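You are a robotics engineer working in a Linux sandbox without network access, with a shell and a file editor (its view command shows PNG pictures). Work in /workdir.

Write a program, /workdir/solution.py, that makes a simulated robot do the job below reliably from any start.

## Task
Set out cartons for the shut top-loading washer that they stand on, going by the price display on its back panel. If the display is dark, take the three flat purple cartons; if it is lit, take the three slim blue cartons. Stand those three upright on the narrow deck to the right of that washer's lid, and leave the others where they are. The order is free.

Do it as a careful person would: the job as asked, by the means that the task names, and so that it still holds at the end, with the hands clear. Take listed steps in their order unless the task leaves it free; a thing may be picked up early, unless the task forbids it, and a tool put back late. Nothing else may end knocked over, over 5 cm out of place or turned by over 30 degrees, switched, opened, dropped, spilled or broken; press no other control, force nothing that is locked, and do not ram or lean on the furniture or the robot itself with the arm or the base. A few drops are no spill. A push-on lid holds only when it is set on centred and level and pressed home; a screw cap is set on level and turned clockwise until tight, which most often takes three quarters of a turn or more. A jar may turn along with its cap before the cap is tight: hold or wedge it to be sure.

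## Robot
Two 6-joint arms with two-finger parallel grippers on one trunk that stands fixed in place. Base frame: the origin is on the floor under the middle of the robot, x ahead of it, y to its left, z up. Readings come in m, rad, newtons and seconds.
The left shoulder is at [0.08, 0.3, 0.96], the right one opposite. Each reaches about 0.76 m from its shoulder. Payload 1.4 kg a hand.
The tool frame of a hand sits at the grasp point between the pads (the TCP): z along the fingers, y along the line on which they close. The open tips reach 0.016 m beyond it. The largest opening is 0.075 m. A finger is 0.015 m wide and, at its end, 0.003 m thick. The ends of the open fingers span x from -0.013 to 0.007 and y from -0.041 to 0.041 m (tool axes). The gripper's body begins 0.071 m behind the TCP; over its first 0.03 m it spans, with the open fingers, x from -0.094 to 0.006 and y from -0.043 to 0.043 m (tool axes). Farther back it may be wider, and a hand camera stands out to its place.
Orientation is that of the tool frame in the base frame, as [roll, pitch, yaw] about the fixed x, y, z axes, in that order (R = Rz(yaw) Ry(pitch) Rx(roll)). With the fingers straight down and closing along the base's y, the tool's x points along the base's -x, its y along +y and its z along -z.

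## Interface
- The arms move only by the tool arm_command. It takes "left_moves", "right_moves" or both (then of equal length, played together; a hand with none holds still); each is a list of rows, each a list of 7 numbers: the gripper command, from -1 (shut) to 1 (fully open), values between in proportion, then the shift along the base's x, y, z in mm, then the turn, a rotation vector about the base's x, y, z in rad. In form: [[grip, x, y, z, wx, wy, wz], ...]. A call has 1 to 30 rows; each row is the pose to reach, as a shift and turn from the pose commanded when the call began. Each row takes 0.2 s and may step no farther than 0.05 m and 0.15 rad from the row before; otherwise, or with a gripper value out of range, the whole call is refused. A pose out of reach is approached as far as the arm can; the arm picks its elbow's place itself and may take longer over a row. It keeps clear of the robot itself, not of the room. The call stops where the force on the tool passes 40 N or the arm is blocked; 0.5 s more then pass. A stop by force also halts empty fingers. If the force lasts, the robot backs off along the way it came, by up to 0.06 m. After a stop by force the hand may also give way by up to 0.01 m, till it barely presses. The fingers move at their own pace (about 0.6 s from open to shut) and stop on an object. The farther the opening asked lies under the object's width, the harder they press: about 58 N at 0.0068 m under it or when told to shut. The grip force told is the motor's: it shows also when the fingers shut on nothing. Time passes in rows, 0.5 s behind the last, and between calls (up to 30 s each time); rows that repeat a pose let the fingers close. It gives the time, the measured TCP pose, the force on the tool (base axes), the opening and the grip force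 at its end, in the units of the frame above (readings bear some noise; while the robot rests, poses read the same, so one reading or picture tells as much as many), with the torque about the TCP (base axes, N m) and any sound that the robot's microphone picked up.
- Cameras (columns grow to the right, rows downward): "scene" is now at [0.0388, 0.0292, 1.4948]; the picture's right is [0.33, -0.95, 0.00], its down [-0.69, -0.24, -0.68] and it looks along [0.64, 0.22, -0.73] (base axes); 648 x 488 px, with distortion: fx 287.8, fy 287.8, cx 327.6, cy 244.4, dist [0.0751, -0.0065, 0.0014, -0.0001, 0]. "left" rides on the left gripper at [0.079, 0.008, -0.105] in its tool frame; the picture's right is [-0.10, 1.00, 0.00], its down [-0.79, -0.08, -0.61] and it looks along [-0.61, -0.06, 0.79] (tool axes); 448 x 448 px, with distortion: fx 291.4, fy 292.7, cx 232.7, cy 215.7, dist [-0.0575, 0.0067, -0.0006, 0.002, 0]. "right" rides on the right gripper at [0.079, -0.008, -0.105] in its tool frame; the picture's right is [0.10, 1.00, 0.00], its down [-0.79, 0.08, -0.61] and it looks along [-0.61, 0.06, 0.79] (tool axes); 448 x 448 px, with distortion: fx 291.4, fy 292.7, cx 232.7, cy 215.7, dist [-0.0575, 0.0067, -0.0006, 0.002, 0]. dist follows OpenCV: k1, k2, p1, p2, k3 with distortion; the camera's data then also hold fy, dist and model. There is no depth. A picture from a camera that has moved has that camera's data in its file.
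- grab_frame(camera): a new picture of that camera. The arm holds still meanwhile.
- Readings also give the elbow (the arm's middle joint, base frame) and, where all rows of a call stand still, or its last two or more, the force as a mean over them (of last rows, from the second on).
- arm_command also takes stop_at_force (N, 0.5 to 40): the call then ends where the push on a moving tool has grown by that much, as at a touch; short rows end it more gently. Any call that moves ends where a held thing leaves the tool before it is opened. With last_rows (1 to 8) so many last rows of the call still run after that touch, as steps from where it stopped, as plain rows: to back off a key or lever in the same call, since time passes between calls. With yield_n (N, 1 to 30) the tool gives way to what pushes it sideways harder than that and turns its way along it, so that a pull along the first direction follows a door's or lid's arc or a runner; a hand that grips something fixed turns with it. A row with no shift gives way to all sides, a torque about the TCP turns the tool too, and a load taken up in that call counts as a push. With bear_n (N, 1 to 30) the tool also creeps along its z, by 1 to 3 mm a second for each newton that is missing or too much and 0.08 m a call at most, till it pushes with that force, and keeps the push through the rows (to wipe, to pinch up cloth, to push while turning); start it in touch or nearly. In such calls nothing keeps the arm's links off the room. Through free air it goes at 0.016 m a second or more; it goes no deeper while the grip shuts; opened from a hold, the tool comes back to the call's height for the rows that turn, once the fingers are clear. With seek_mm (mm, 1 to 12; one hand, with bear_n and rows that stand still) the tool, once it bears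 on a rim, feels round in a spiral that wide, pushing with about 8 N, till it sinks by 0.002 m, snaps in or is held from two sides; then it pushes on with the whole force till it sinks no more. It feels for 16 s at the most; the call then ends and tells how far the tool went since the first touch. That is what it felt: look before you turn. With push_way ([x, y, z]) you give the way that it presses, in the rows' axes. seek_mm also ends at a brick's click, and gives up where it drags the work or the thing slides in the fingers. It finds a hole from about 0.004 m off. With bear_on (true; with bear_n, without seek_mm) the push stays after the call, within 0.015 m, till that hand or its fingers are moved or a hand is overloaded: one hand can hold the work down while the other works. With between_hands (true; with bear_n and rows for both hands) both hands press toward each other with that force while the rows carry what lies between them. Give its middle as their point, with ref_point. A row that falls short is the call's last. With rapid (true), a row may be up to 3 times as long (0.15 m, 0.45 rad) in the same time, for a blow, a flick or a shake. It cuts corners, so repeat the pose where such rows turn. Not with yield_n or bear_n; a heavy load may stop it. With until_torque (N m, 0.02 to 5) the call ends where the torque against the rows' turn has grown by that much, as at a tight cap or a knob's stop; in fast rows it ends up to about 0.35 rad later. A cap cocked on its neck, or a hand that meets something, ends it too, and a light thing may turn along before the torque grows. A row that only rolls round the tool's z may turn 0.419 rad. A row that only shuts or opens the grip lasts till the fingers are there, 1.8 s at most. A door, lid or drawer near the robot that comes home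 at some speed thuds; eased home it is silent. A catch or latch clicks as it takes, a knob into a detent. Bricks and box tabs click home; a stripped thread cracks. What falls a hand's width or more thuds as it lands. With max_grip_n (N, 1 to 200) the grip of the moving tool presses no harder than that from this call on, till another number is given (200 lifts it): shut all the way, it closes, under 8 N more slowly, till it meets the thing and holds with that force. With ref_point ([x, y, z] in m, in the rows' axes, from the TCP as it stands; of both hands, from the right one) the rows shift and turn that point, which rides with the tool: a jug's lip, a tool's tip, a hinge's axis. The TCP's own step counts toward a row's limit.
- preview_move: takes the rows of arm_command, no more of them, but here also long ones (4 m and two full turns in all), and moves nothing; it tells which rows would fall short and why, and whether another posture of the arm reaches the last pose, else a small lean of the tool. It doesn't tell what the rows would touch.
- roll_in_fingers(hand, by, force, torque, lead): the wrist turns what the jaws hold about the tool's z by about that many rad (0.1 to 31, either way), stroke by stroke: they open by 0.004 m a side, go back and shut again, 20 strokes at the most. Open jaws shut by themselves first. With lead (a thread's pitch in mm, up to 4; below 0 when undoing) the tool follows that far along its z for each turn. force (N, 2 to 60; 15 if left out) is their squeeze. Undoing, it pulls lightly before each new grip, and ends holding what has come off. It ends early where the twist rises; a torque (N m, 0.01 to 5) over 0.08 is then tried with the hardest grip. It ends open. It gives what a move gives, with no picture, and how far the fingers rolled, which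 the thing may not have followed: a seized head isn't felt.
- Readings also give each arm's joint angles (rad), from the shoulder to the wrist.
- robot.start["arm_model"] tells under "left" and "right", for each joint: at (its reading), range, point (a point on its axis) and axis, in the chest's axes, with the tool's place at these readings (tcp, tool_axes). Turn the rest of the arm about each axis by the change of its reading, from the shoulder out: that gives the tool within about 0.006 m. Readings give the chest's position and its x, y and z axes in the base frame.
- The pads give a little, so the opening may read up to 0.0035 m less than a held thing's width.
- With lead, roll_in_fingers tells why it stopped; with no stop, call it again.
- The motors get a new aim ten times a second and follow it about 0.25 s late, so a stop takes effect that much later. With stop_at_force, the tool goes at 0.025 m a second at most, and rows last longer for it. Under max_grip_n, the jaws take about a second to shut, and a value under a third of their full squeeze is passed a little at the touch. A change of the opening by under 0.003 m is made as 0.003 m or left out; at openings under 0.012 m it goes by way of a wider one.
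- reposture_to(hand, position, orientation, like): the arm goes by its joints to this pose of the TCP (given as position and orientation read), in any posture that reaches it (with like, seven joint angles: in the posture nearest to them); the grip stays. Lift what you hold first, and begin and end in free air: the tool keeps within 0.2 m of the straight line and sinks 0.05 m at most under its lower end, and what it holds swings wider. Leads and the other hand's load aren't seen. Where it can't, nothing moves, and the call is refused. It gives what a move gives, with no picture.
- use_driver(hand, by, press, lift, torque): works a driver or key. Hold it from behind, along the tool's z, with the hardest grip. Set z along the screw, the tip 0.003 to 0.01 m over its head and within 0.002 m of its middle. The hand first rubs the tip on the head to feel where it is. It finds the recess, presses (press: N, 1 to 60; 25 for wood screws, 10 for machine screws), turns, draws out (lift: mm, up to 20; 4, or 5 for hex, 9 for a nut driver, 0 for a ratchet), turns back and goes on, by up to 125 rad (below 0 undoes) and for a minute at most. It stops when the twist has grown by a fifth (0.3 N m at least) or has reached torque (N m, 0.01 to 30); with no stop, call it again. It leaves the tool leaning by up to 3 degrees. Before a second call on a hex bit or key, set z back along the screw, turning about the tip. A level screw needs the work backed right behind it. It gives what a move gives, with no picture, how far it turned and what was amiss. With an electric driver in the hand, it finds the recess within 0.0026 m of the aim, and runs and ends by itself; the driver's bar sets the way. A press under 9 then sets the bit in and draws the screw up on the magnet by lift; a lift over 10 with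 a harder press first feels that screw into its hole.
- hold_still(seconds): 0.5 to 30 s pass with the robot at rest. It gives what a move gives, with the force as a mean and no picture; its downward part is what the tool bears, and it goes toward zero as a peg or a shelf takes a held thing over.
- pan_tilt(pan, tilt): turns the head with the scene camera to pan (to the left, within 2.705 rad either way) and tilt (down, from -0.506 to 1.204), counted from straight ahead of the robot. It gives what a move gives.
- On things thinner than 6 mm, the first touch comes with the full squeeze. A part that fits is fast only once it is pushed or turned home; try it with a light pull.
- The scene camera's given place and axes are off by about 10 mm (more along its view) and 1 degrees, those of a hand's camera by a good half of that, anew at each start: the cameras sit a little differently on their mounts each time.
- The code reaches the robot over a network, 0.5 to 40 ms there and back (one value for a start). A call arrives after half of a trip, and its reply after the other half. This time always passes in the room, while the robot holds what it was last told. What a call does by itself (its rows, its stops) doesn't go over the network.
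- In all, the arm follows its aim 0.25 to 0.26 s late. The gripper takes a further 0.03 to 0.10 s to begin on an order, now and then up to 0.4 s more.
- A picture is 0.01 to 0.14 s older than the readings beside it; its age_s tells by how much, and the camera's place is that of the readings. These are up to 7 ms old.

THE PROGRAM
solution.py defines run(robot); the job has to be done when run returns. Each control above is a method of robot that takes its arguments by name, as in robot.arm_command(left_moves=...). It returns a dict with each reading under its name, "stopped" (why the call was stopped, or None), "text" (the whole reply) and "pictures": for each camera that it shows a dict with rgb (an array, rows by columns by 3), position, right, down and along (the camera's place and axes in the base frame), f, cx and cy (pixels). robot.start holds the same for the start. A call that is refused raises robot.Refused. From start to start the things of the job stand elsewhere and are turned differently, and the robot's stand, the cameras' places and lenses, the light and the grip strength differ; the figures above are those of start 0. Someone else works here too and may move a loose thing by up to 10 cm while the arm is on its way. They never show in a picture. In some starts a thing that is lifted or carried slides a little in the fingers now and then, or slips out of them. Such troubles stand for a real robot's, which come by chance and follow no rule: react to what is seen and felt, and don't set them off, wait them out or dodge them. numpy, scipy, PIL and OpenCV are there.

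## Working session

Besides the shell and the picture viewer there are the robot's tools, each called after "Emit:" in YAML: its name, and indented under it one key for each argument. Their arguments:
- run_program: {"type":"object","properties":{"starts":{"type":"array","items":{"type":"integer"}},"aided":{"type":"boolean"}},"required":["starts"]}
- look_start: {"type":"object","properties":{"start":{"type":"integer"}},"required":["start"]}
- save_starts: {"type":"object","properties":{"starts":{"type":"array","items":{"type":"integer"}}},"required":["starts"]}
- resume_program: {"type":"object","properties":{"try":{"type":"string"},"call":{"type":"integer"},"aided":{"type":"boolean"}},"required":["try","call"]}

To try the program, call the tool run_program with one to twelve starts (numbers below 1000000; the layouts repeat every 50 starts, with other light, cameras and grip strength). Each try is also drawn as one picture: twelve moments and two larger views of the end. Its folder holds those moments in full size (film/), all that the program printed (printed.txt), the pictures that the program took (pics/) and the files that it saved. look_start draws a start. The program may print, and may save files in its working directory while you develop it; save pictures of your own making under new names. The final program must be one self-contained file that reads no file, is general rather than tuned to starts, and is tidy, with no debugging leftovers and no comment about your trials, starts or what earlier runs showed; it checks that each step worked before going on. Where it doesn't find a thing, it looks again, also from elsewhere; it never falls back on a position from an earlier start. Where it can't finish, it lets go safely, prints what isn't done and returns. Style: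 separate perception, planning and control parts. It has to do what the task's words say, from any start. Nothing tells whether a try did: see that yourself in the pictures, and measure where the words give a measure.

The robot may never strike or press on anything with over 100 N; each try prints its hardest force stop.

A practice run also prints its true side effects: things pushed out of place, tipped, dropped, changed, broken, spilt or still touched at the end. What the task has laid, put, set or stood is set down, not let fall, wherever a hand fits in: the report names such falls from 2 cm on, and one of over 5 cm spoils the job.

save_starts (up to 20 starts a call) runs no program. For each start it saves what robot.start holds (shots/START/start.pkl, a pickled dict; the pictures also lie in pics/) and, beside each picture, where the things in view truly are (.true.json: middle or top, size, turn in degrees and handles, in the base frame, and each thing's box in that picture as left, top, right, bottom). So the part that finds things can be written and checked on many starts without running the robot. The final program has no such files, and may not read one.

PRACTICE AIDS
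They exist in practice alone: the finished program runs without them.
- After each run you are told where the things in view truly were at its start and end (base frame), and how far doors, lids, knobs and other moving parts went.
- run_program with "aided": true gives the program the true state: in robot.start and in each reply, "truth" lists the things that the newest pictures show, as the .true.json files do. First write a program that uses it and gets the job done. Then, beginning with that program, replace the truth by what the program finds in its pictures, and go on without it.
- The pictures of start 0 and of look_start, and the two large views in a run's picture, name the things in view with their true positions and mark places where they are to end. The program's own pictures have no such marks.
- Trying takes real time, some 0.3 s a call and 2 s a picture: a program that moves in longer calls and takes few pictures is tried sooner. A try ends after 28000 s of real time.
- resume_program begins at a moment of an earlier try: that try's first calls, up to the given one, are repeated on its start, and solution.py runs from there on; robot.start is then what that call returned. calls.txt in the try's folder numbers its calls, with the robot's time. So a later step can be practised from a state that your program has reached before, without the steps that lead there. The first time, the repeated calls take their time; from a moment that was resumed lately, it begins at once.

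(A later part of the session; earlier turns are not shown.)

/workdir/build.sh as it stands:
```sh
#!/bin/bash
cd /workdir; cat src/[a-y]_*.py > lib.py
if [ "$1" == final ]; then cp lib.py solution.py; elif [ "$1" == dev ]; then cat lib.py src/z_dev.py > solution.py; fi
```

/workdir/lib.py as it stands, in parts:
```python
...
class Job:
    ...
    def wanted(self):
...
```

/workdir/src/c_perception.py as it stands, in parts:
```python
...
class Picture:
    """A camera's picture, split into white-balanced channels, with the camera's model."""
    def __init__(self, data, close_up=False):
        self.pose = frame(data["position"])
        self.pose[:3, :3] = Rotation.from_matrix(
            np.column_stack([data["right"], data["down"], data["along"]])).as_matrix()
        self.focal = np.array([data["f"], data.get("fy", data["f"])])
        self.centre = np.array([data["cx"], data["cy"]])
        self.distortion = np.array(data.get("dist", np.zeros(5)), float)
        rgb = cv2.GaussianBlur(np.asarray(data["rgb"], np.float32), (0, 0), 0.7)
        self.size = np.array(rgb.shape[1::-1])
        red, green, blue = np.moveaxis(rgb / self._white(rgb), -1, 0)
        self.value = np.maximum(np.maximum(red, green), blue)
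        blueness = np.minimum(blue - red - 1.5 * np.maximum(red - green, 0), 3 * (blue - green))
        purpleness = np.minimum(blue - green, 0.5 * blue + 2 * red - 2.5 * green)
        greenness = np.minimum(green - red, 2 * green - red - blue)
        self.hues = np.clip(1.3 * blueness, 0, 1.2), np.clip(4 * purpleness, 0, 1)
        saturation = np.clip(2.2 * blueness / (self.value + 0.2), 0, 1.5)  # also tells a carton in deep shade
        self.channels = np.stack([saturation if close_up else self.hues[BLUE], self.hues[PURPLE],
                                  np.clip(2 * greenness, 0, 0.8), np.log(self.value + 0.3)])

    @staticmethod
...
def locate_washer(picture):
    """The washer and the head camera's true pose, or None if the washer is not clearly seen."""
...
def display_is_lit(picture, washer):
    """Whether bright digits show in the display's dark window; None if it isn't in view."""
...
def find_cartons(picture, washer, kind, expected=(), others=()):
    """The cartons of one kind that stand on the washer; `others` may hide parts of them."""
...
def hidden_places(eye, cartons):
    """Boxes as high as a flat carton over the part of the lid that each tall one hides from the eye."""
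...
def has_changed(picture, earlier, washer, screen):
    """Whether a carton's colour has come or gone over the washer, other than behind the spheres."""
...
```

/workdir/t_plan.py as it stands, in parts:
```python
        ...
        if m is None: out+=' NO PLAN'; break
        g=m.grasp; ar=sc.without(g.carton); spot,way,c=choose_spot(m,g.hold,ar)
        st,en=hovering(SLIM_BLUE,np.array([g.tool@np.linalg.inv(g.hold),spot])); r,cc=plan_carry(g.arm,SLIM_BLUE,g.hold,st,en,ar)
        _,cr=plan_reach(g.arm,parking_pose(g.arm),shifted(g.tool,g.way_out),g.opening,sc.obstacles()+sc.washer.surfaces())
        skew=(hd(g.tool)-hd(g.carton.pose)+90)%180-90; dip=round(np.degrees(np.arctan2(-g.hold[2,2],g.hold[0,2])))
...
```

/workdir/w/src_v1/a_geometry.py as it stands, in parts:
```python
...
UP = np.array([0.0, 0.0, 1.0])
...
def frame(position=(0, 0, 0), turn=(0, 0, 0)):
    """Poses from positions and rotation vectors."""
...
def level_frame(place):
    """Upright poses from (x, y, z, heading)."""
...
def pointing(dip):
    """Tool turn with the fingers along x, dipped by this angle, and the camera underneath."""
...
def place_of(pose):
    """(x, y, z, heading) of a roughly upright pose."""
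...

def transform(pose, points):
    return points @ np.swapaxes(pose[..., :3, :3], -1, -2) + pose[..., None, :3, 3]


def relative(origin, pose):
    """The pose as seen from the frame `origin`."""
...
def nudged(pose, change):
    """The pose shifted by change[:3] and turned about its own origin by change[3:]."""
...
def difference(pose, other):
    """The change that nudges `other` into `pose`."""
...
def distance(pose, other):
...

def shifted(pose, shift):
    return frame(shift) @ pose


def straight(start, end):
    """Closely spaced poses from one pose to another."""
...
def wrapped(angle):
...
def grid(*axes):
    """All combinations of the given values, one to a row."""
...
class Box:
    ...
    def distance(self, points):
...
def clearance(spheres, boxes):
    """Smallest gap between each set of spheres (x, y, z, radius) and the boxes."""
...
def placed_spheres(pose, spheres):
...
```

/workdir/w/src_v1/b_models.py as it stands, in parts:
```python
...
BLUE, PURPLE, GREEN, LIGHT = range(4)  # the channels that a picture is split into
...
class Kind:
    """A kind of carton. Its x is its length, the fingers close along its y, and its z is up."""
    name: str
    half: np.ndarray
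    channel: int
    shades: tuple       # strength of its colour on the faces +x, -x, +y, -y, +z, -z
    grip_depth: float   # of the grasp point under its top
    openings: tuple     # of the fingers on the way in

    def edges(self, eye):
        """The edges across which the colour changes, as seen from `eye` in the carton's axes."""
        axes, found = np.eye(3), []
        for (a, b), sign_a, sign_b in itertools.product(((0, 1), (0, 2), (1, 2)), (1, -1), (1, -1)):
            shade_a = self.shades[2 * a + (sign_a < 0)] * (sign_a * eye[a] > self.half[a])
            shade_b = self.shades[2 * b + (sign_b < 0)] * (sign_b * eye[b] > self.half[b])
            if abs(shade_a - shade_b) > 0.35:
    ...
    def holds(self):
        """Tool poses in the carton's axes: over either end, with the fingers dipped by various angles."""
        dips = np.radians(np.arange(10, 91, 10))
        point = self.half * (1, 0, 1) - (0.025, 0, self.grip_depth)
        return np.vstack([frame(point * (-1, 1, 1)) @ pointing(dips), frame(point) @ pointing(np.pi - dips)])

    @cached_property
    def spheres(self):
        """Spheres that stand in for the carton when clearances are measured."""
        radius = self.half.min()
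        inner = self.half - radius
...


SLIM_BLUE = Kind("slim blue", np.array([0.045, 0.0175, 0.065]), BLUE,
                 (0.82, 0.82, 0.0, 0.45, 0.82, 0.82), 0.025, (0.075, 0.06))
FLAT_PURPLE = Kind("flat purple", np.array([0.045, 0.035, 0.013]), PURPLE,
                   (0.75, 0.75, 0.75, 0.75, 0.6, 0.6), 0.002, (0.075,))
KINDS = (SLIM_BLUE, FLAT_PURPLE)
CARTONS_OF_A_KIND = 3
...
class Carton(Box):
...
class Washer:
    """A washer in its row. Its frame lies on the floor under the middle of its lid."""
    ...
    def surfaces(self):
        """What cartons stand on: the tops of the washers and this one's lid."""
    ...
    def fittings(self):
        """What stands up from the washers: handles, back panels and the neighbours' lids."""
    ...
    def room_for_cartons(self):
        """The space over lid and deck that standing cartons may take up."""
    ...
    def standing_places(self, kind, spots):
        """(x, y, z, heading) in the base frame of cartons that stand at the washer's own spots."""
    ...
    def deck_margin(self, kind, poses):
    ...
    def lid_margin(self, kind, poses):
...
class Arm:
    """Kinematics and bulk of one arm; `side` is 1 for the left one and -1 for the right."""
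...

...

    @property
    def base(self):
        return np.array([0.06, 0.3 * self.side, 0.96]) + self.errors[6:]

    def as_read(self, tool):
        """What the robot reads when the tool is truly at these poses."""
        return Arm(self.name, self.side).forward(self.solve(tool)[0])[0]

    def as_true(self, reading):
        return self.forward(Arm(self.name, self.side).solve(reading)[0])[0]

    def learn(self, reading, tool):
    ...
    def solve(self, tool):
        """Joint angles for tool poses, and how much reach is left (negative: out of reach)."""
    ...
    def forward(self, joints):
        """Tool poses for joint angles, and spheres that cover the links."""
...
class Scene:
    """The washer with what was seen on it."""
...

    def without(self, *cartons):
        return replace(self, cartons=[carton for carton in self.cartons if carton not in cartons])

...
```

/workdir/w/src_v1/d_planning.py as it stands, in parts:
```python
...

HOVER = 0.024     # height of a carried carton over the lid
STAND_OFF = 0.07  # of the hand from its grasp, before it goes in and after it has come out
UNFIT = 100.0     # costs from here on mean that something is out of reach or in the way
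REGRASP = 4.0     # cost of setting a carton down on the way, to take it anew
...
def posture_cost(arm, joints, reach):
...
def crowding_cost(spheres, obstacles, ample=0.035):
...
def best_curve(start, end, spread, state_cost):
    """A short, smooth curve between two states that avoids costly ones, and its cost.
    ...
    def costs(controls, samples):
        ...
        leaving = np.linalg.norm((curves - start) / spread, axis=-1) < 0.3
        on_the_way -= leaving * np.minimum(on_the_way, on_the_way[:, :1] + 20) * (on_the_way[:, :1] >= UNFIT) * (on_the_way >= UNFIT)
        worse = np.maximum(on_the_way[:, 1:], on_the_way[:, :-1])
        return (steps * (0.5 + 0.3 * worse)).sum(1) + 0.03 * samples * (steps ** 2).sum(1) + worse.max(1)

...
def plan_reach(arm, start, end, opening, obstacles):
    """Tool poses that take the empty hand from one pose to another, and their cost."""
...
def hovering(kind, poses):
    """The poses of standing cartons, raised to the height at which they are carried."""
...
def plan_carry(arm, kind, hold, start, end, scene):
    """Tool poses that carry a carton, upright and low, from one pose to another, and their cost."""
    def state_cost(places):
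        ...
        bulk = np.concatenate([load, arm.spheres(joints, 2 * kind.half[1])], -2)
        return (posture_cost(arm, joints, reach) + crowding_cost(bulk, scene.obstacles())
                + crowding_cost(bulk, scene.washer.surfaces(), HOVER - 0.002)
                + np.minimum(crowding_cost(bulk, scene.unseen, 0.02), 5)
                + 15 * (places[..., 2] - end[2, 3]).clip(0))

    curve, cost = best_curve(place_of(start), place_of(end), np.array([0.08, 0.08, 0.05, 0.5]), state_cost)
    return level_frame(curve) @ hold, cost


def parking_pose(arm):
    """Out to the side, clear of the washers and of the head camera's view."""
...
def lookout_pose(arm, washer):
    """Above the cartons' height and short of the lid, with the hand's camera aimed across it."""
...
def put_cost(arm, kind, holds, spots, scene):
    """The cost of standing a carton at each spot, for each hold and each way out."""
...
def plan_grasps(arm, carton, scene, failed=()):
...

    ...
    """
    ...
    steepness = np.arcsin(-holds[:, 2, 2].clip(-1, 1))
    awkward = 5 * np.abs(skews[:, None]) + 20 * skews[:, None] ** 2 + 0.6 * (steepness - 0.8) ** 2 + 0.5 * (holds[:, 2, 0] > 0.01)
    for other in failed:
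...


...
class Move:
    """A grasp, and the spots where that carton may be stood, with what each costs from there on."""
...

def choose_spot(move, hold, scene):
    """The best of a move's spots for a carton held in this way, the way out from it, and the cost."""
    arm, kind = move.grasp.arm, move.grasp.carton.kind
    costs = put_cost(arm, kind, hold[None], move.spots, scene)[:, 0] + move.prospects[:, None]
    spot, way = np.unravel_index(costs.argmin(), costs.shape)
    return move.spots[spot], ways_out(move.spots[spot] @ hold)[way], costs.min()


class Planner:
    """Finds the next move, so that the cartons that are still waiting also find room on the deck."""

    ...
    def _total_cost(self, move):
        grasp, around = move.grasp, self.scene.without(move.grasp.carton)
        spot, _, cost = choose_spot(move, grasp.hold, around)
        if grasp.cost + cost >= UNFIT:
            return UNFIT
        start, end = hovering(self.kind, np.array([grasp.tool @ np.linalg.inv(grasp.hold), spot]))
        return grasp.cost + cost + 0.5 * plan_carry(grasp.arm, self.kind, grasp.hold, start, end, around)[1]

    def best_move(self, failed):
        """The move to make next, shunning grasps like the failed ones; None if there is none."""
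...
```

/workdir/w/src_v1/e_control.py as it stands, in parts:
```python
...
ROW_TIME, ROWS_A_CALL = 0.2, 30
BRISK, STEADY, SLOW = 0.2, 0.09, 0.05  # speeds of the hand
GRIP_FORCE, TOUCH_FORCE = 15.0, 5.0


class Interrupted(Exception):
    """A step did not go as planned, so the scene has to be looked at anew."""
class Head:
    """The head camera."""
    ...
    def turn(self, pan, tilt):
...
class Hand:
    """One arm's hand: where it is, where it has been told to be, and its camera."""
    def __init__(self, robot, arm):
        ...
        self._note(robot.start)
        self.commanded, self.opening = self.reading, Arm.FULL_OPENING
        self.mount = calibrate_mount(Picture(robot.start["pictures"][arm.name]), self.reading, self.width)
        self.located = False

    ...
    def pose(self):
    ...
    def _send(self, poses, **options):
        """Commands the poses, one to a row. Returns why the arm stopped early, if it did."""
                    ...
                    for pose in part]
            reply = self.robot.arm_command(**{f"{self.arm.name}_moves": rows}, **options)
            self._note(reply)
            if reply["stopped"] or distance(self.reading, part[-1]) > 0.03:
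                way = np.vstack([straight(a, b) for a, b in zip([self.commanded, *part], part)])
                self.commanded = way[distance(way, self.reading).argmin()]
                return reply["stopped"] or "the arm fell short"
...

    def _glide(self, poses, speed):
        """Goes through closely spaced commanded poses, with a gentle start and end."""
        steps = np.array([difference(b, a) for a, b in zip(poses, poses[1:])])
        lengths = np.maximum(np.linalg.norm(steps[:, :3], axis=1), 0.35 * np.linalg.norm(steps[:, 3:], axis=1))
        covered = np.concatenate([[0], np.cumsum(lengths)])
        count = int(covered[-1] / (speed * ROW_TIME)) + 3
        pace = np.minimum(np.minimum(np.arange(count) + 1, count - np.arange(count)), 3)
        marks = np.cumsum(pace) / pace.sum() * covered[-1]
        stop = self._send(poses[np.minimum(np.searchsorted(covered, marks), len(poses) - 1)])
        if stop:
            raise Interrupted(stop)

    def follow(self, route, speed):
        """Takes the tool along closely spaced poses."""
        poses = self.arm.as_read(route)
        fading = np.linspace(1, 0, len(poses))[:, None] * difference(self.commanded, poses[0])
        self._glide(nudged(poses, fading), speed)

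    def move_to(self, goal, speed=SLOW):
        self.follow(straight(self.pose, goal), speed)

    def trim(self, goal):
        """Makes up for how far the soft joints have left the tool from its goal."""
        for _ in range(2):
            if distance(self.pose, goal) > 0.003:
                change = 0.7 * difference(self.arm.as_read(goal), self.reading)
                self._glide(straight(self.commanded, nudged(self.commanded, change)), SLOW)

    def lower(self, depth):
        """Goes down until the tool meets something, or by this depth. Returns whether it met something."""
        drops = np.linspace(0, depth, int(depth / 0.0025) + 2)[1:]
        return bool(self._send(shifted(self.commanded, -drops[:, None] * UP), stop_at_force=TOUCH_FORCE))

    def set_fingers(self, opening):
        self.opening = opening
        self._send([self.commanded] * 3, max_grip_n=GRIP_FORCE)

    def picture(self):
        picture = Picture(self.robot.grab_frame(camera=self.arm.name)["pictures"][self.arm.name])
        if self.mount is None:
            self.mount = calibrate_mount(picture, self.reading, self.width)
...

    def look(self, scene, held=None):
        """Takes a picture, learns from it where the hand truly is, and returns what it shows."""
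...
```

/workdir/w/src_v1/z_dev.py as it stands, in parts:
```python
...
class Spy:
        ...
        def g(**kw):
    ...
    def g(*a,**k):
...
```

```bash
cd /workdir; export OMP_NUM_THREADS=1; python - <<'E'
def edit(p,pairs):
    s=open(p).read()
    for a,b in pairs:
        assert s.count(a)==1,(p,s.count(a),a)
        s=s.replace(a,b)
    open(p,'w').write(s)
edit('src/c_perception.py',[('''        saturation = np.clip(2.2 * blueness / (self.value + 0.2), 0, 1.5)  # also tells a carton in deep shade
        self.channels = np.stack([saturation if close_up else self.hues[BLUE], self.hues[PURPLE],
                                  np.clip(2 * greenness, 0, 0.8), np.log(self.value + 0.3)])
''','''        self.channels = np.stack([*self.hues, np.clip(2 * greenness, 0, 0.8), np.log(self.value + 0.3)])
        if close_up:  # in the hand's shade a blue carton shows by its saturation and its lack of red
            self.channels[BLUE] = np.clip(1.2 * blueness / (self.value + 0.2), 0, 0.8) - 0.45 * np.log(red + 0.05)
''')])
edit('src/b_models.py',[
('''    grip_depth: float   # of the grasp point under its top
''','''    grip_depths: tuple  # of the grasp point under its top: with the fingers nearly level, and otherwise
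'''),
('''        dips = np.radians(np.arange(10, 91, 10))
        point = self.half * (1, 0, 1) - (0.025, 0, self.grip_depth)
        return np.vstack([frame(point * (-1, 1, 1)) @ pointing(dips), frame(point) @ pointing(np.pi - dips)])
''','''        holds = []
        for dip in (10, 15, *range(20, 91, 10), *range(-90, -19, 10)):
            depth = np.interp(abs(dip), (10, 20), self.grip_depths)
            point = (np.sign(dip) * (0.025 - self.half[0]), 0, self.half[2] - depth)
            holds.append(frame(point) @ pointing(np.radians(dip % 180)))
        return np.array(holds)
'''),
("0.82, 0.82), 0.025, (0.075, 0.06))","0.82, 0.82), (0.025, 0.04), (0.075, 0.06))"),
("0.6, 0.6), 0.002, (0.075,))","0.6, 0.6), (0.002, 0.002), (0.075,))"),
('''    def as_read(self, tool):
        """What the robot reads when the tool is truly at these poses."""
        return Arm(self.name, self.side).forward(self.solve(tool)[0])[0]

    def as_true(self, reading):
        return self.forward(Arm(self.name, self.side).solve(reading)[0])[0]
''','''    def as_read(self, joints):
        """The tool's poses as the robot reckons them from its joints."""
        return Arm(self.name, self.side).forward(joints)[0]

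    def as_true(self, reading):
        """Where the tool truly is when the robot reads this pose."""
        return self.forward(Arm(self.name, self.side).solve(reading)[0])[0]
'''),
])
edit('src/a_geometry.py',[
('''def shifted(pose, shift):''','''def travel(poses):
    """How far a hand has gone at each of a series of poses, turning counted in."""
    shifts = distance(poses[1:], poses[:-1])
    turns = Rotation.from_matrix(relative(poses[:-1], poses[1:])[:, :3, :3]).magnitude()
    return np.concatenate([[0], np.cumsum(np.maximum(shifts, 0.35 * turns))])


def shifted(pose, shift):''')])
edit('src/d_planning.py',[
("HOVER = 0.024     #","HOVER = 0.02      #"),
('''        on_the_way -= leaving * np.minimum(on_the_way, on_the_way[:, :1] + 20) * (on_the_way[:, :1] >= UNFIT) * (on_the_way >= UNFIT)
''','''        excused = leaving & (on_the_way < on_the_way[:, :1] + 20)
        on_the_way[excused] = np.minimum(on_the_way[excused], 10)
'''),
('''        return (posture_cost(arm, joints, reach) + crowding_cost(bulk, scene.obstacles())
                + crowding_cost(bulk, scene.washer.surfaces(), HOVER - 0.002)
                + np.minimum(crowding_cost(bulk, scene.unseen, 0.02), 5)
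                + 15 * (places[..., 2] - end[2, 3]).clip(0))

''','''        return (posture_cost(arm, joints, reach) + crowding_cost(bulk, scene.obstacles(), 0.025)
                + crowding_cost(bulk, scene.washer.surfaces(), HOVER - 0.002)
                + np.minimum(crowding_cost(bulk, scene.unseen, 0.02), 5)
                + np.minimum(crowding_cost(load, overhead, 0.02), 4)
                + 80 * (places[..., 2] - end[2, 3]).clip(0))

    overhead = [Box(box.half + UP, box.pose) for box in scene.obstacles()]  # where a slipping carton would hit them
'''),
("np.array([0.08, 0.08, 0.05, 0.5])","np.array([0.08, 0.08, 0.03, 0.5])"),
("awkward = 5 * np.abs(skews[:, None]) + 20 * skews[:, None] ** 2 + 0.6 * (steepness - 0.8) ** 2 + 0.5 * (holds[:, 2, 0] > 0.01)",
 """awkward = (0.6 * (steepness - 0.8) ** 2 + 0.5 * (holds[:, 2, 0] > 0.01) + 40 * (holds[:, 2, 3] - holds[:, 2, 3].min())
               + (5 * np.abs(skews) + 20 * skews ** 2)[:, None])"""),
('''def choose_spot(move, hold, scene):
    """The best of a move's spots for a carton held in this way, the way out from it, and the cost."""
    arm, kind = move.grasp.arm, move.grasp.carton.kind
    costs = put_cost(arm, kind, hold[None], move.spots, scene)[:, 0] + move.prospects[:, None]
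''','''def cut_short(move, origin, place, washer):
    """The move, changed so that it ends as near as can be to the place where the carton now is."""
    kind, steps = move.grasp.carton.kind, np.arange(-0.06, 0.07, 0.02)
    here = place_of(relative(washer.pose, place))[[0, 1, 3]]
    around = level_frame(washer.standing_places(kind, here + grid(steps, steps, (0,))))
    refuges = np.array([origin, *around[washer.lid_margin(kind, around) > 0.005]])
    spots = np.vstack([move.spots, refuges])
    prospects = np.concatenate([move.prospects, np.full(len(refuges), move.prospects.min() + REGRASP)])
    turns = np.abs(wrapped(np.arctan2(spots[:, 1, 0], spots[:, 0, 0]) - place_of(place)[3]))
    return Move(move.grasp, spots, prospects + 40 * distance(spots, place) + 4 * turns)


def choose_spot(move, hold, scene, favourite=None):
    """The best of a move's spots for a carton held in this way, the way out from it, and the cost."""
    arm, kind = move.grasp.arm, move.grasp.carton.kind
    prospects = move.prospects + (0 if favourite is None else 2 * (move.spots != favourite).any((1, 2)))
    costs = put_cost(arm, kind, hold[None], move.spots, scene)[:, 0] + prospects[:, None]
'''),
])
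s=open('src/e_control.py').read()
i=s.index("    def _glide("); j=s.index("    def set_fingers")
s=s[:i]+'''    def _glide(self, poses, speed):
        """Goes through closely spaced commanded poses, with a gentle start and end."""
        covered = travel(poses)
        count = int(covered[-1] / (speed * ROW_TIME)) + 3
        pace = np.minimum(np.minimum(np.arange(count) + 1, count - np.arange(count)), 3)
        marks = np.cumsum(pace) / pace.sum() * covered[-1]
        stop = self._send(poses[np.minimum(np.searchsorted(covered, marks), len(poses) - 1)])
        if stop:
            raise Interrupted(stop)

    def _commands(self, route):
        """What to command so that the tool goes from where it is along a route, though the joints stick and sag."""
        route = np.vstack([straight(self.pose, route[0]), route])
        joints, leads = self.arm.solve(route)[0], [self.lead]
        for step in np.diff(joints, axis=0):
            leads.append(np.clip(leads[-1] + 3 * step, -JOINT_LAG, JOINT_LAG))
        self.lead = leads[-1]
        poses = shifted(self.arm.as_read(joints + leads), (LOADED_SAG if self.is_shut else SAG) * UP)
        return nudged(poses, np.exp(-travel(route) / 0.15)[:, None] * difference(self.commanded, poses[0]))

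    def follow(self, route, speed):
        """Takes the tool along closely spaced poses."""
        self._glide(self._commands(route), speed)

    def move_to(self, goal, tolerance=0.003):
        """Goes straight to a pose, making up for how far the soft joints leave the tool from it."""
        for _ in range(3):
            if travel(np.array([self.pose, goal]))[-1] > tolerance + 0.004 or distance(self.pose, goal) > tolerance:
                self.follow(goal[None], SLOW)

    def lower_until_borne(self):
        """Goes down in short steps till what is held stands on something, and then stops pressing."""
        heights = [self.pose[2, 3]]
        while len(heights) < 3 or heights[-3] - heights[-1] > 0.003:
            if len(heights) > 20:
                raise Interrupted("there is nothing under the carton")
            self._send(self._commands(shifted(self.pose, -0.005 * UP)[None])[[50, 99]], stop_at_force=TOUCH_FORCE)
            heights.append(self.pose[2, 3])
        self.lead = np.zeros(6)
        self._glide(straight(self.commanded, self.reading), SLOW)

'''+s[j:]
open('src/e_control.py','w').write(s)
edit('src/e_control.py',[
("GRIP_FORCE, TOUCH_FORCE = 15.0, 5.0\n","""GRIP_FORCE, TOUCH_FORCE = 15.0, 8.0
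JOINT_LAG = np.array([0.003, 0.011, 0.005, 0.007, 0.005, 0.003])  # by which a moving joint trails its command
SAG, LOADED_SAG = 0.002, 0.007
"""),
('''        self.commanded, self.opening = self.reading, Arm.FULL_OPENING
''','''        self.commanded, self.opening, self.lead = self.reading, Arm.FULL_OPENING, np.zeros(6)
'''),
('''    def spheres(self):''','''    @property
    def is_shut(self):
        return self.opening == 0

    def spheres(self):'''),
('''            reply = self.robot.arm_command(**{f"{self.arm.name}_moves": rows}, **options)
''','''            try:
                reply = self.robot.arm_command(**{f"{self.arm.name}_moves": rows}, **options)
            except self.robot.Refused as refusal:
                return f"a move was refused ({refusal})"
'''),
('''["pictures"][self.arm.name])
        if self.mount''','''["pictures"][self.arm.name], close_up=True)
        if self.mount'''),
("distance(self.reading, part[-1]) > 0.03:","distance(self.reading, part[-1]) > 0.045:"),
])
E
cat > src/f_job.py <<'E'
# ======================================================================================
# The job
# ======================================================================================

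MOST_MOVES = 20
LEG = 0.14          # of a carry, between two looks at the carton in the fingers
SAFE_GRIP = 0.014   # least depth of the grasp point under the carton's top for carrying on


class Unfinished(Exception):
    """The job cannot be done."""


class Job:
    def __init__(self, robot):
        self.robot, self.head = robot, Head(robot)
        self.hands = {arm: Hand(robot, arm) for arm in (Arm("left", 1), Arm("right", -1))}
        self.washer = self.kind = self.scene = self.overview = None
        self.failed = []

    # ---- Finding things

    def find_washer(self, picture):
        """Locates the washer, turning the head if need be, and returns the picture that shows it."""
        for pan, tilt in ((0, 0.8), (0.5, 0.8), (-0.5, 0.8), (0, 0.55), (None, None)):
            found = locate_washer(picture)
            if found:
                self.washer, self.head.pose = found
                picture.pose = self.head.pose
                return picture
            if pan is not None:
                self.head.turn(pan, tilt)
                picture = self.head.picture()
        raise Unfinished("no shut washer with cartons on it was found")

    def prepare(self):
        """Finds the washer, clears the view of it, reads its display and locates the hands."""
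        eye = self.find_washer(Picture(self.robot.start["pictures"]["scene"])).pose[:3, 3]
        for hand in self.hands.values():
            rise = Washer.TOP + 0.09 - hand.pose[2, 3]
            if rise > 0:
                hand.follow(shifted(hand.pose, (-0.02, 0, rise))[None], STEADY)
            self.go_above(hand, parking_pose(hand.arm))
        x, y, z = self.washer.room_for_cartons().pose[:3, 3] - eye
        self.head.turn(np.arctan2(y, x), np.arctan2(-z, np.hypot(x, y)))
        lit = display_is_lit(self.find_washer(self.head.picture()), self.washer)
        if lit is None:
            raise Unfinished("the washer's display could not be read")
        self.kind = SLIM_BLUE if lit else FLAT_PURPLE
        print(f"The display is {'lit' if lit else 'dark'}: the {self.kind.name} cartons are wanted.")
        self.scene = Scene(self.washer, [], [])
        self.survey()
        self.look_from_hands()

    def update_scene(self, picture):
        tall = find_cartons(picture, self.washer, SLIM_BLUE, self.scene.of_kind(SLIM_BLUE))
        flat = find_cartons(picture, self.washer, FLAT_PURPLE, self.scene.of_kind(FLAT_PURPLE), tall)
        on_lid = [carton for carton in tall if self.washer.deck_margin(SLIM_BLUE, carton.pose) < 0]
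        unseen = hidden_places(self.head.pose[:3, 3], on_lid) if len(flat) < CARTONS_OF_A_KIND else []
        self.scene = Scene(self.washer, tall + flat, unseen)

    def survey(self):
        """Finds the cartons with the head camera."""
        self.overview = self.head.picture()
        self.update_scene(self.overview)

    def look_from_hands(self):
        """Lets each hand's camera find its own place, and any wanted carton that the head does not see."""
        for hand in self.hands.values():
            self.go_above(hand, lookout_pose(hand.arm, self.washer))
            if hand.look(self.scene).tool is not None and self.missing():
                self.update_scene(hand.picture())
            self.go_above(hand, parking_pose(hand.arm))

    def missing(self):
        return CARTONS_OF_A_KIND - len(self.scene.of_kind(self.kind))

    def waiting(self):
        return [carton for carton in self.scene.of_kind(self.kind)
                if self.washer.deck_margin(self.kind, carton.pose) < 0]

    def check_undisturbed(self, hand, *handled):
        """Makes sure, with the head camera, that the cartons are still where the survey found them."""
        screen = np.vstack([hand.spheres(), *(placed_spheres(pose, self.kind.spheres) for pose in handled)])
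        if has_changed(self.head.picture(), self.overview, self.washer, screen):
            raise Interrupted("something on the washer has been moved")

    # ---- Moving the empty hands

    def go_above(self, hand, goal):
        """Takes a hand to a pose, keeping out of the whole space where cartons may stand."""
        obstacles = [*self.washer.surfaces(), *self.washer.fittings(), self.washer.room_for_cartons()]
        hand.follow(plan_reach(hand.arm, hand.pose, goal, hand.opening, obstacles)[0], BRISK)

    def route_to(self, hand, goal):
        obstacles = [*self.washer.surfaces(), *self.scene.obstacles()]
        return plan_reach(hand.arm, hand.pose, goal, hand.opening, obstacles)

    def withdraw(self, hand, way_out=None):
        """Opens the fingers, draws them clear of the carton that they may be around, and parks the hand."""
        if hand.is_shut:
            hand.set_fingers(self.kind.openings[-1])
        if way_out is not None:
            hand.follow(shifted(hand.pose, way_out)[None], SLOW)
        hand.follow(self.route_to(hand, parking_pose(hand.arm))[0], BRISK)

    # ---- Moving a carton

    def aim(self, hand, grasp):
        """The grasp's tool pose, corrected by where the hand's camera now sees the carton."""
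        sighting = hand.look(self.scene)
        if sighting.tool is None or grasp.carton not in sighting.cartons:
            raise Interrupted("the carton is not where it was seen")
        return sighting.cartons[grasp.carton] @ relative(grasp.carton.pose, grasp.tool)

    def approach(self, hand, grasp):
        """Brings the hand to the grasp's stand-off and returns where it is to shut."""
        hand.opening = grasp.opening
        route, cost = self.route_to(hand, shifted(grasp.tool, grasp.way_out))
        if cost >= UNFIT:
            raise Interrupted("there is no clear way to the carton")
        gaps = clearance(hand.arm.spheres(hand.arm.solve(route)[0], hand.opening), self.scene.cartons)
        pause = np.clip(np.argmax(gaps < 0.08), 20, len(route) - 20)
        hand.follow(route[:pause + 1], BRISK)
        self.check_undisturbed(hand)
        hand.follow(route[pause:], STEADY)
        self.check_undisturbed(hand)
        return self.aim(hand, grasp)

    def take(self, hand, grasp, tool):
        """Goes in and shuts the fingers on the carton. Returns how it is then held."""
        hand.move_to(shifted(tool, grasp.way_out))
        hand.follow(tool[None], SLOW)
        tool = self.aim(hand, grasp)
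        hand.move_to(tool)
        self.check_undisturbed(hand)
        hold = relative(tool @ np.linalg.inv(grasp.hold), hand.pose)
        hand.set_fingers(0)
        return hold

    def holds_carton(self, hand):
        return hand.is_shut and -0.005 < hand.width - 2 * self.kind.half[1] < 0.02

    def hold_of(self, hand, hold, scene):
        """How the carton now sits in the fingers; the hand's own place is measured along with it."""
        if not self.holds_carton(hand):
            raise Interrupted("the carton is not in the fingers")
        sighting = hand.look(scene, Carton(self.kind.half, np.linalg.inv(hold), self.kind))
        return hold if sighting.hold is None else sighting.hold

    def carry(self, hand, move, hold):
        """Brings the held carton over one of the move's spots. Returns spot, way out and hold.

        The way is cut short where it proves blocked, or once the carton has slid too far in the fingers.
        """
        scene, spot, shortened = self.scene.without(move.grasp.carton), None, False
        hold = self.hold_of(hand, hold, scene)
        origin = upright(hand.pose @ np.linalg.inv(hold), move.grasp.carton.pose[2, 3])
        hand.move_to(hovering(self.kind, origin) @ hold, 0.005)
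        for _ in range(10):
            hold = self.hold_of(hand, hold, scene)
            place = hand.pose @ np.linalg.inv(hold)
            spot, way_out, route, cost = plan_delivery(move, hold, place, scene, spot)
            slid = hold[2, 3] > max(self.kind.half[2] - SAFE_GRIP, move.grasp.hold[2, 3] + 0.008)
            if (slid or cost >= UNFIT) and not shortened:
                move, shortened = cut_short(move, origin, place, self.washer), True
                spot, way_out, route, cost = plan_delivery(move, hold, place, scene)
            way = travel(route)
            if way[-1] < 0.03:
                return spot, way_out, hold
            hand.move_to(route[0], 0.008)
            hand.follow(route[way <= way[-1] / np.ceil(way[-1] / LEG)], STEADY)
        raise Interrupted("the carton did not get to its place")

    def make_move(self, move):
        grasp, hand = move.grasp, self.hands[move.grasp.arm]
        way_out = None
        try:
            tool = self.approach(hand, grasp)
            way_out = grasp.way_out
            hold = self.take(hand, grasp, tool)
            way_out = STAND_OFF * UP
            spot, way_out, hold = self.carry(hand, move, hold)
            hand.move_to(shifted(spot, 0.012 * UP) @ hold)
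            self.scene = self.scene.with_moved(grasp.carton, spot)
        except Interrupted as why:
            print(f"Starting this carton anew: {why}.")
            self.failed.append(grasp)
        if self.holds_carton(hand):
            hand.lower_until_borne()
        self.withdraw(hand, way_out)

    def do(self):
        self.prepare()
        for _ in range(MOST_MOVES):
            self.survey()
            if self.missing() and not self.waiting():
                self.look_from_hands()
            if not self.waiting():
                break
            move = Planner(list(self.hands), self.scene, self.waiting()).best_move(self.failed)
            if move is None:
                raise Unfinished("no way was found to bring the remaining cartons to the deck")
            self.make_move(move)
        if self.missing() or self.waiting():
            raise Unfinished(f"{self.missing() + len(self.waiting())} of the cartons do not stand on the deck")


def run(robot):
    try:
        Job(robot).do()
        print("Done: the three cartons stand on the deck.")
    except (Unfinished, Interrupted) as why:
        print(f"Not done: {why}.")
E
python - <<'E'
def edit(p,pairs):
    s=open(p).read()
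    for a,b in pairs:
        assert s.count(a)==1,(p,s.count(a),a)
        s=s.replace(a,b)
    open(p,'w').write(s)
edit('src/a_geometry.py',[('''def transform(pose, points):''','''def upright(pose, height):
    """A roughly upright pose, set straight and brought to this height."""
    x, y, _, heading = place_of(pose)
    return level_frame([x, y, height, heading])


def transform(pose, points):''')])
edit('src/b_models.py',[('''    def without(self, *cartons):''','''    def of_kind(self, kind):
        return [carton for carton in self.cartons if carton.kind is kind]

    def with_moved(self, carton, pose):
        return replace(self, cartons=[*self.without(carton).cartons, replace(carton, pose=pose)])

    def without(self, *cartons):''')])
edit('src/d_planning.py',[
('''class Planner:''','''def plan_delivery(move, hold, place, scene, favourite=None):
    """For a carton that is held at this place: its spot, the way out from that, the route there and the cost."""
    arm, kind = move.grasp.arm, move.grasp.carton.kind
    spot, way_out, cost = choose_spot(move, hold, scene, favourite)
    end = hovering(kind, spot)
    route, carrying = plan_carry(arm, kind, hold, upright(place, max(place[2, 3], end[2, 3])), end, scene)
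    return spot, way_out, route, cost + 0.5 * carrying


class Planner:'''),
('''        grasp, around = move.grasp, self.scene.without(move.grasp.carton)
        spot, _, cost = choose_spot(move, grasp.hold, around)
        if grasp.cost + cost >= UNFIT:
            return UNFIT
        start, end = hovering(self.kind, np.array([grasp.tool @ np.linalg.inv(grasp.hold), spot]))
        return grasp.cost + cost + 0.5 * plan_carry(grasp.arm, self.kind, grasp.hold, start, end, around)[1]
''','''        grasp = move.grasp
        if grasp.cost >= UNFIT:
            return UNFIT
        place = grasp.tool @ np.linalg.inv(grasp.hold)
        return grasp.cost + plan_delivery(move, grasp.hold, place, self.scene.without(grasp.carton))[-1]
'''),
('''    curve, cost = best_curve(place_of(start), place_of(end), np.array([0.08, 0.08, 0.03, 0.5]), state_cost)
''','''    curve, cost = best_curve(place_of(start), place_of(end), np.array([0.08, 0.08, 0.03, 0.5]), state_cost)
'''),
])
edit('t_plan.py',[
('''spot,way,c=choose_spot(m,g.hold,ar)
        st,en=hovering(SLIM_BLUE,np.array([g.tool@np.linalg.inv(g.hold),spot])); r,cc=plan_carry(g.arm,SLIM_BLUE,g.hold,st,en,ar)
''','''spot,way,r,cc=plan_delivery(m,g.hold,g.tool@np.linalg.inv(g.hold),ar)
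''')])
E
./build.sh; (python t_plan.py $(seq 0 24) > w/plan_a.txt 2>&1 &) ; python t_plan.py $(seq 25 49) > w/plan_b.txt 2>&1; sleep 30; cat w/plan_a.txt w/plan_b.txt | sed 's/ r[0-9] / /g; s/ q0\.[0-9]//g; s/L\[.*\] | \([lr] d[0-9]* sk[^|]*\) | \([^|]*\) | \([^|]*\)$/\1 | \2 | \3/'
```

```text
0 r d15 sk-15 p3.4 [100   0]0 c6 h0 | l d15 sk-5n p3.3 [-40 -10]0 c10 h0 | l d20 sk5 p0.7 [-160    0]-90 c5 h0 19s
1 l d60 sk0n p3.3 [-140    0]-45 c6 h0 | l d10 sk15n p8.7 [80  0]-15 c5 h0 | l d20 sk0 p0.1 [-40   0]-90 c5 h0 18s
2 r d20 sk0 p0.1 [100   0]0 c3 h0 | l d40 sk0 p0.0 [-40 -10]0 c3 h0 | l d30 sk0 p0.0 [-160    0]-90 c5 h0 15s
3 r d15 sk0 p0.7 [80  0]0 c8 h0 | l d20 sk0 p0.1 [-60   0]-15 c7 h0 | l d30 sk0 p0.0 [-160    0]-75 q1.5 c9 h0 15s
4 L[0.61 0.21] | l d40 sk0 p0.0 [-120  117]0 c13 h0 | r d10 sk-10 p2.8 [100   0]0 c7 h0 | r d40 sk0 p0.0 [-40 -10]0 c6 h0 | l d30 sk0 p0.0 [-160    0]-90 c6 h0 27s
5 r d20 sk0 p0.1 [100   0]0 c9 h0 | l d20 sk0nu p2.5 [-40   0]-15 c7 h0 | l d30 sk-5u p1.2 [-160    0]-90 c9 h0 17s
6 r d10 sk0 p0.8 [100   0]15 c9 h0 | l d15 sk5u p1.6 [-40  10]0 c6 h0 | l d30 sk0 p0.0 [-160    0]-90 c8 h0 15s
7 l d15 sk10u p2.6 [100   0]-15 c6 h18 | r d20 sk0 p0.1 [-40 -10]0 c8 h0 | l d30 sk0 p0.0 [-160    0]-90 c9 h0 15s
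8 r d15 sk-15u p6.3 [120 -10]0 c13 h0 | r d20 sk0 p0.2 [-20   0]15 c13 h0 | l d20 sk0 p2.7 [-140    0]-45 c7 h0 10s
9 r d15 sk0 p0.8 [100   0]0 c3 h0 | l d30 sk0 p0.0 [-40   0]-15 c9 h0 | l d30 sk0 p0.0 [-160    0]-90 c7 h0 13s
10 r d20 sk0n p2.3 [100   0]0 c3 h0 | l d30 sk0n p1.7 [-40 -10]0 c3 h0 | l d30 sk0 p0.0 [-160    0]-90 c10 h3 16s
11 r d10 sk0n p1.6 [100   0]15 c14 h0 | l d10 sk15u p4.3 [-40   0]0 c6 h0 | l d30 sk0 p0.1 [-160    0]-90 c8 h0 18s
12 L[0.66 0.21] | l d40 sk0 p0.1 [-120  117]0 c11 h0 | r d10 sk0 p0.8 [100   0]15 c8 h0 | l d20 sk0 p0.1 [-40   0]-15 c9 h0 | l d30 sk0 p0.0 [-160    0]-90 c6 h0 28s
13 r d15 sk0 p0.9 [100   0]0 c6 h0 | l d30 sk0 p0.1 [-40   0]-15 c6 h0 | l d30 sk0 p0.1 [-160    0]-90 c7 h0 16s
14 L[0.61 0.16] | r d20 sk0 p0.1 [100   0]0 c7 h0 | l d50 sk0n p5.8 [-120  117]0 c10 h0 | r d40 sk0 p0.0 [-40 -10]0 c6 h0 | l d30 sk0 p0.0 [-160    0]-90 c11 h0 23s
15 r d40 sk0 p0.0 [100   0]0 c7 h0 | r d20 sk0 p0.1 [-40 -10]0 c8 h0 | l d30 sk0 p0.0 [-160    0]-90 c6 h0 16s
16 r d20 sk0 p0.1 [120 -10]0 c12 h0 | l d10 sk15 p4.5 [0 0]0 q1.3 c9 h0 | l d20 sk-20u p5.2 [-120    0]0 q1.2 c3 h0 15s
17 r d20 sk0 p0.1 [100   0]0 c4 h0 | r d20 sk0 p0.1 [-40 -10]0 c4 h0 | l d30 sk0 p0.0 [-160    0]-90 c5 h0 15s
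18 r d10 sk0 p0.8 [80  0]15 c10 h0 | l d20 sk0u p1.4 [-60   0]-15 c6 h0 | l d30 sk0 p0.0 [-160    0]-75 q1.5 c10 h0 17s
19 r d20 sk0 p0.1 [100   0]0 c9 h0 | l d30 sk0u p0.5 [-160    0]-90 c11 h0 | r d30 sk0 p1.3 [-20   0]60 c9 h0 17s
20 r d15 sk0n p3.3 [100 -10]0 c7 h0 | l d15 sk0 p0.5 [-40   0]-15 c7 h0 | l d30 sk0 p0.0 [-160    0]-90 c7 h0 17s
21 r d30 sk0 p0.0 [100 -10]0 c7 h0 | l d10 sk10u p3.2 [-40 -10]0 c4 h0 | l d30 sk0u p0.3 [-160    0]-90 c8 h0 15s
22 r d20 sk0 p0.1 [100   0]15 c7 h0 | l d30 sk5 p0.8 [-40   0]-15 c8 h0 | l d20 sk15u p4.4 [-160    0]-90 c5 h0 15s
23 l d10 sk0 p1.3 [60  0]-15 c17 h2 | l d40 sk20 p12.6 [-160    0]-75 c13 h2 | l d20 sk0 p0.1 [-60   0]-75 q1.4 c12 h0 13s
24 r d10 sk0 p0.8 [100   0]15 c14 h0 | l d20 sk-5 p1.3 [-40   0]-45 c16 h0 | l d10 sk10 p3.0 [-140    0]-45 c7 h2 13s
25 r d10 sk0 p1.0 [100   0]15 c16 h0 | r d15 sk0 p1.4 [-40   0]0 c12 h0 | l d30 sk-15 p4.7 [-160    0]-75 c9 h0 14s
26 r d20 sk0 p0.3 [100 -20]0 c9 h0 | l d20 sk0 p0.1 [-20   0]-15 q1.6 c12 h0 | r d15 sk-5 p2.0 [-140    0]45 c6 h0 15s
27 r d20 sk0 p0.1 [100   0]0 c7 h0 | l d30 sk0 p0.1 [-40   0]-30 c7 h0 | l d30 sk0 p0.0 [-160    0]-90 c8 h0 19s
28 r d20 sk0 p0.1 [100   0]15 c16 h0 | l d30 sk0 p0.0 [-40   0]-15 c20 h0 | l d20 sk-25 p8.0 [-160    0]-90 c9 h0 14s
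29 r d20 sk0 p0.1 [80  0]15 c9 h0 | l d15 sk0n p5.8 [-60   0]-15 c8 h0 | l d30 sk0 p0.0 [-160    0]-75 q1.5 c9 h0 16s
30 r d10 sk0 p0.8 [120   0]15 c17 h0 | r d20 sk0 p0.1 [-20   0]15 c7 h0 | l d20 sk0 p0.1 [-140    0]-45 c10 h0 13s
31 l d10 sk0 p1.1 [80  0]-15 c9 h18 | l d20 sk0 p0.6 [-60   0]-15 c8 h0 | l d30 sk0 p0.0 [-160    0]-75 q1.5 c10 h0 18s
32 r d10 sk20u p6.9 [100   0]0 c14 h0 | l d30 sk0 p0.0 [-40   0]-30 c15 h0 | l d20 sk25 p7.1 [-160    0]-90 c7 h0 18s
33 L[0.61 0.11] | l d30 sk0 p0.0 [-120  117]0 c18 h0 | r d20 sk0 p0.1 [100 -10]0 c11 h0 | l d30 sk0 p0.1 [-140    0]-45 c13 h0 | l d15 sk5 p1.4 [-20   0]-60 q1.8 c8 h0 21s
34 r d30 sk0 p0.3 [100   0]0 c5 h0 | r d20 sk0 p0.1 [-40 -10]0 c4 h0 | l d30 sk0 p0.0 [-160    0]-90 c5 h0 15s
35 r d10 sk0 p0.8 [100   0]15 c9 h0 | l d10 sk0 p1.1 [-40   0]0 c6 h0 | l d30 sk0 p0.0 [-160    0]-90 c11 h0 13s
36 r d15 sk0 p0.5 [100   0]15 c22 h0 | l d20 sk0 p0.1 [-40   0]-45 c23 h0 | l d10 sk30 p11.8 [-140    0]-45 c7 h0 12s
37 r d30 sk0n p0.7 [120  10]0 c10 h0 | r d30 sk0 p0.0 [-20   0]15 c9 h0 | l d20 sk15 p3.1 [-140    0]-45 c6 h0 14s
38 r d20 sk0 p0.2 [100   0]15 c11 h0 | r d20 sk0 p0.5 [-40 -10]0 c12 h0 | l d20 sk5 p1.7 [-160    0]-90 c5 h0 16s
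39 r d15 sk-30 p10.6 [100   0]0 c7 h0 | l d20 sk0 p0.1 [-40   0]-15 c8 h0 | l d30 sk0 p0.0 [-160    0]-90 c6 h0 18s
40 r d30 sk0n p3.8 [120 -10]0 c18 h0 | l d10 sk30u p11.0 [0 0]0 q1.3 c9 h0 | r d30 sk0 p0.0 [-120    0]0 q1.2 c9 h1 15s
41 r d10 sk0n p3.8 [100   0]0 c4 h0 | l d20 sk0 p0.1 [-40   0]0 c6 h0 | r d40 sk0 p0.0 [-160    0]75 c8 h0 15s
42 r d10 sk0 p1.0 [100   0]0 c5 h0 | l d20 sk0n p2.1 [-40 -10]0 c4 h0 | l d30 sk0 p0.0 [-160    0]-90 c4 h0 14s
43 r d10 sk15 p5.4 [100 -10]0 c8 h0 | r d20 sk0n p0.9 [-40   0]0 c7 h0 | l d30 sk0 p0.0 [-160    0]-75 c11 h1 13s
44 r d30 sk0 p0.0 [100 -10]0 c5 h0 | l d20 sk0 p0.3 [-40 -10]0 c3 h0 | l d30 sk0 p0.0 [-160    0]-90 c4 h0 16s
45 r d20 sk0 p0.1 [100   0]0 c5 h0 | r d10 sk-15 p5.2 [-40 -10]0 c5 h0 | l d30 sk0 p0.0 [-160    0]-90 c5 h0 15s
46 r d30 sk0 p0.0 [100 -10]0 c4 h0 | l d20 sk0n p0.6 [-40 -10]0 c6 h0 | l d30 sk0 p0.0 [-160    0]-90 c4 h0 18s
47 l d50 sk0 p1.7 [-120  -10]0 c14 h0 | l d10 sk25 p8.4 [120   0]-15 c12 h2 | l d30 sk5u p1.0 [0 0]-75 c10 h0 16s
48 r d20 sk0 p0.1 [100   0]0 c7 h0 | l d30 sk0 p0.0 [-40   0]-30 c7 h0 | l d30 sk0 p0.0 [-160    0]-90 c7 h0 19s
49 r d30 sk0 p0.0 [100   0]0 c7 h0 | r d10 sk-10 p3.4 [-40 -10]0 c6 h0 | l d30 sk0 p0.1 [-160    0]-90 c8 h0 19s
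```

```bash
cd /workdir; export OMP_NUM_THREADS=1; cat > src/z_dev.py <<'E'


# ---------------- dev
import pickle, time, traceback
LOG=[]; TRACE=[]; SEEN=set(); PLANS=[]; TRUE={}
np.set_printoptions(suppress=True,linewidth=200,precision=1)
def say(*a): TRACE.append(' '.join(map(str,a)))
def hd(T): return round(np.degrees(np.arctan2(-T[0,1],T[1,1])))
def pl(T): return f"{(1000*(T[:3,3]-TRUE.get('shift',0))).round().astype(int).tolist()}{hd(T)}"
class Spy:
    def __init__(s,r): s._r=r; s.start=r.start; s.Refused=r.Refused; LOG.append(('start',{},r.start)); s.note(r.start)
    def note(s,rep):
        for t in rep.get('truth') or []:
            if t['name']=='washer five lid': TRUE['lid']=np.array([*t['centre'][:2],0])
        now=[(t['name'][:3],*(1000*np.array(t['centre'])).round().astype(int).tolist(),round(t['yaw']),t.get('tilt')) for t in rep.get('truth') or [] if 'box' in t['name']]
        new=[t for t in now if t not in SEEN]; SEEN.update(now)
        if new: say('   truth',len(LOG)-1,*new)
    def __getattr__(s,n):
        f=getattr(s._r,n)
        def g(**kw):
            rep=f(**kw); LOG.append((n,kw,rep))
            if rep.get('stopped'): say('   STOP',len(LOG)-1,rep['t'],rep['stopped'][:100])
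            snd=[k for k in rep if 'sound' in k or 'hear' in k or 'micro' in k]
            if snd: say('   SOUND',len(LOG)-1,[rep[k] for k in snd])
            if n=='grab_frame': s.note(rep)
            return rep
        return g
def wrap(owner,name,after):
    f=getattr(owner,name) if owner else globals()[name]
    def g(*a,**k):
        try: r=f(*a,**k)
        except Interrupted as e: say('  INT in',name,len(LOG)-1,e); raise
        after(r,*a); return r
    if owner: setattr(owner,name,g)
    else: globals()[name]=g
FITS=[]
wrap(None,'fit_edges',lambda r,*a:FITS.append(r))
def on_look(r,pic,tool,mount,screen,scene,doubt,held=None):
    f=FITS[-1]; e=f.values
    say('  look',len(LOG)-1,'OK' if r.tool is not None else 'FAIL',(e[:3]*1000).round().astype(int),np.degrees(e[3:6]),' '.join(f'{m}/{v}' for m,v in zip(f.matched,f.visible)),
        ('held' if r.hold is not None else 'NOHOLD') if held else [ (difference(p,c.pose)[[0,1,5]]*(1000,1000,57.3)).round().astype(int).tolist() for c,p in r.cartons.items() if c.kind is SLIM_BLUE])
    LOOKS.append((len(LOG)-1,tool,mount,screen,scene.washer.pose,[(c.kind.name,c.pose) for c in scene.cartons],doubt,held.pose if held else None))
LOOKS=[]
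wrap(None,'locate_hand',on_look)
def on_survey(r,j,pic):
    if 'lid' in TRUE: TRUE['shift']=j.washer.pose[:3,3]-TRUE['lid']
    say('survey',len(LOG)-1,[pl(c.pose) for c in j.scene.of_kind(j.kind)],len(j.scene.cartons),'margins',[round(1000*float(j.washer.deck_margin(c.kind,c.pose))) for c in j.scene.of_kind(j.kind) if c not in j.waiting()])
wrap(Job,'update_scene',on_survey)
def on_move(m,P,failed):
    PLANS.append(([(a.name,a.side,a.errors) for a in P.arms],P.scene.washer.pose,[(c.kind.name,c.pose) for c in P.scene.cartons],[(b.half,b.pose) for b in P.scene.unseen]))
    if m is None: return
    g=m.grasp; say('MOVE',g.arm.name,pl(g.carton.pose),'dip',round(np.degrees(np.arctan2(-g.hold[2,2],g.hold[0,2]))),'skew',(hd(g.tool)-hd(g.carton.pose)+90)%180-90,'open',g.opening,'up' if g.way_out[2]>.069 else '','cost',round(g.cost,1),'to','deck' if m.spots[0,2,3]<.98 else 'LID')
wrap(Planner,'best_move',on_move)
wrap(None,'cut_short',lambda *a:say('  CUT SHORT'))
wrap(None,'plan_delivery',lambda r,m,hold,place,*a:say('  plan',pl(r[0]),'cost',round(r[3],1)) if CARRYING else None)
CARRYING=[]
_c=Job.carry
def carry(*a):
    CARRYING.append(1)
    try: return _c(*a)
    finally: CARRYING.clear()
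Job.carry=carry
wrap(Hand,'set_fingers',lambda r,h,o:say('  fingers',len(LOG)-1,o,'->',h.width,pl(h.pose)))
def on_lower(r,h):
    say('  lowered',len(LOG)-1,pl(h.pose),'F',[LOG[k][2][h.arm.name+'_force'][2].round(1).item() if hasattr(LOG[k][2][h.arm.name+'_force'][2],'round') else LOG[k][2][h.arm.name+'_force'][2] for k in range(-5,0) if LOG[k][0]=='arm_command'])
    if 'lid' in TRUE: h.picture()
wrap(Hand,'lower_until_borne',on_lower)
def on_hold(r,j,h,*a):
    c=h.pose@np.linalg.inv(r); say('  est',len(LOG)-1,pl(c),'tilt',np.degrees(c[2,:2]).round(),'hold',(r[:3,3]*1000).round(),'w',h.width)
wrap(Job,'hold_of',on_hold)
for n in('approach','take','carry','withdraw'): wrap(Job,n,lambda *a:None)
_run=run
def run(robot):
    try: _run(Spy(robot))
    except Exception: say(traceback.format_exc()); raise
    finally:
        pickle.dump((LOG,LOOKS),open('log.pkl','wb')); pickle.dump(PLANS,open('plans.pkl','wb')); open('trace.txt','w').write('\n'.join(TRACE)+'\n')
E
./build.sh dev; python -c "import solution"; du -sh runs; df -h /workdir | tail -1
```

```text
550M	runs
/dev/vda        252G  2.2G   79G   3% /
```

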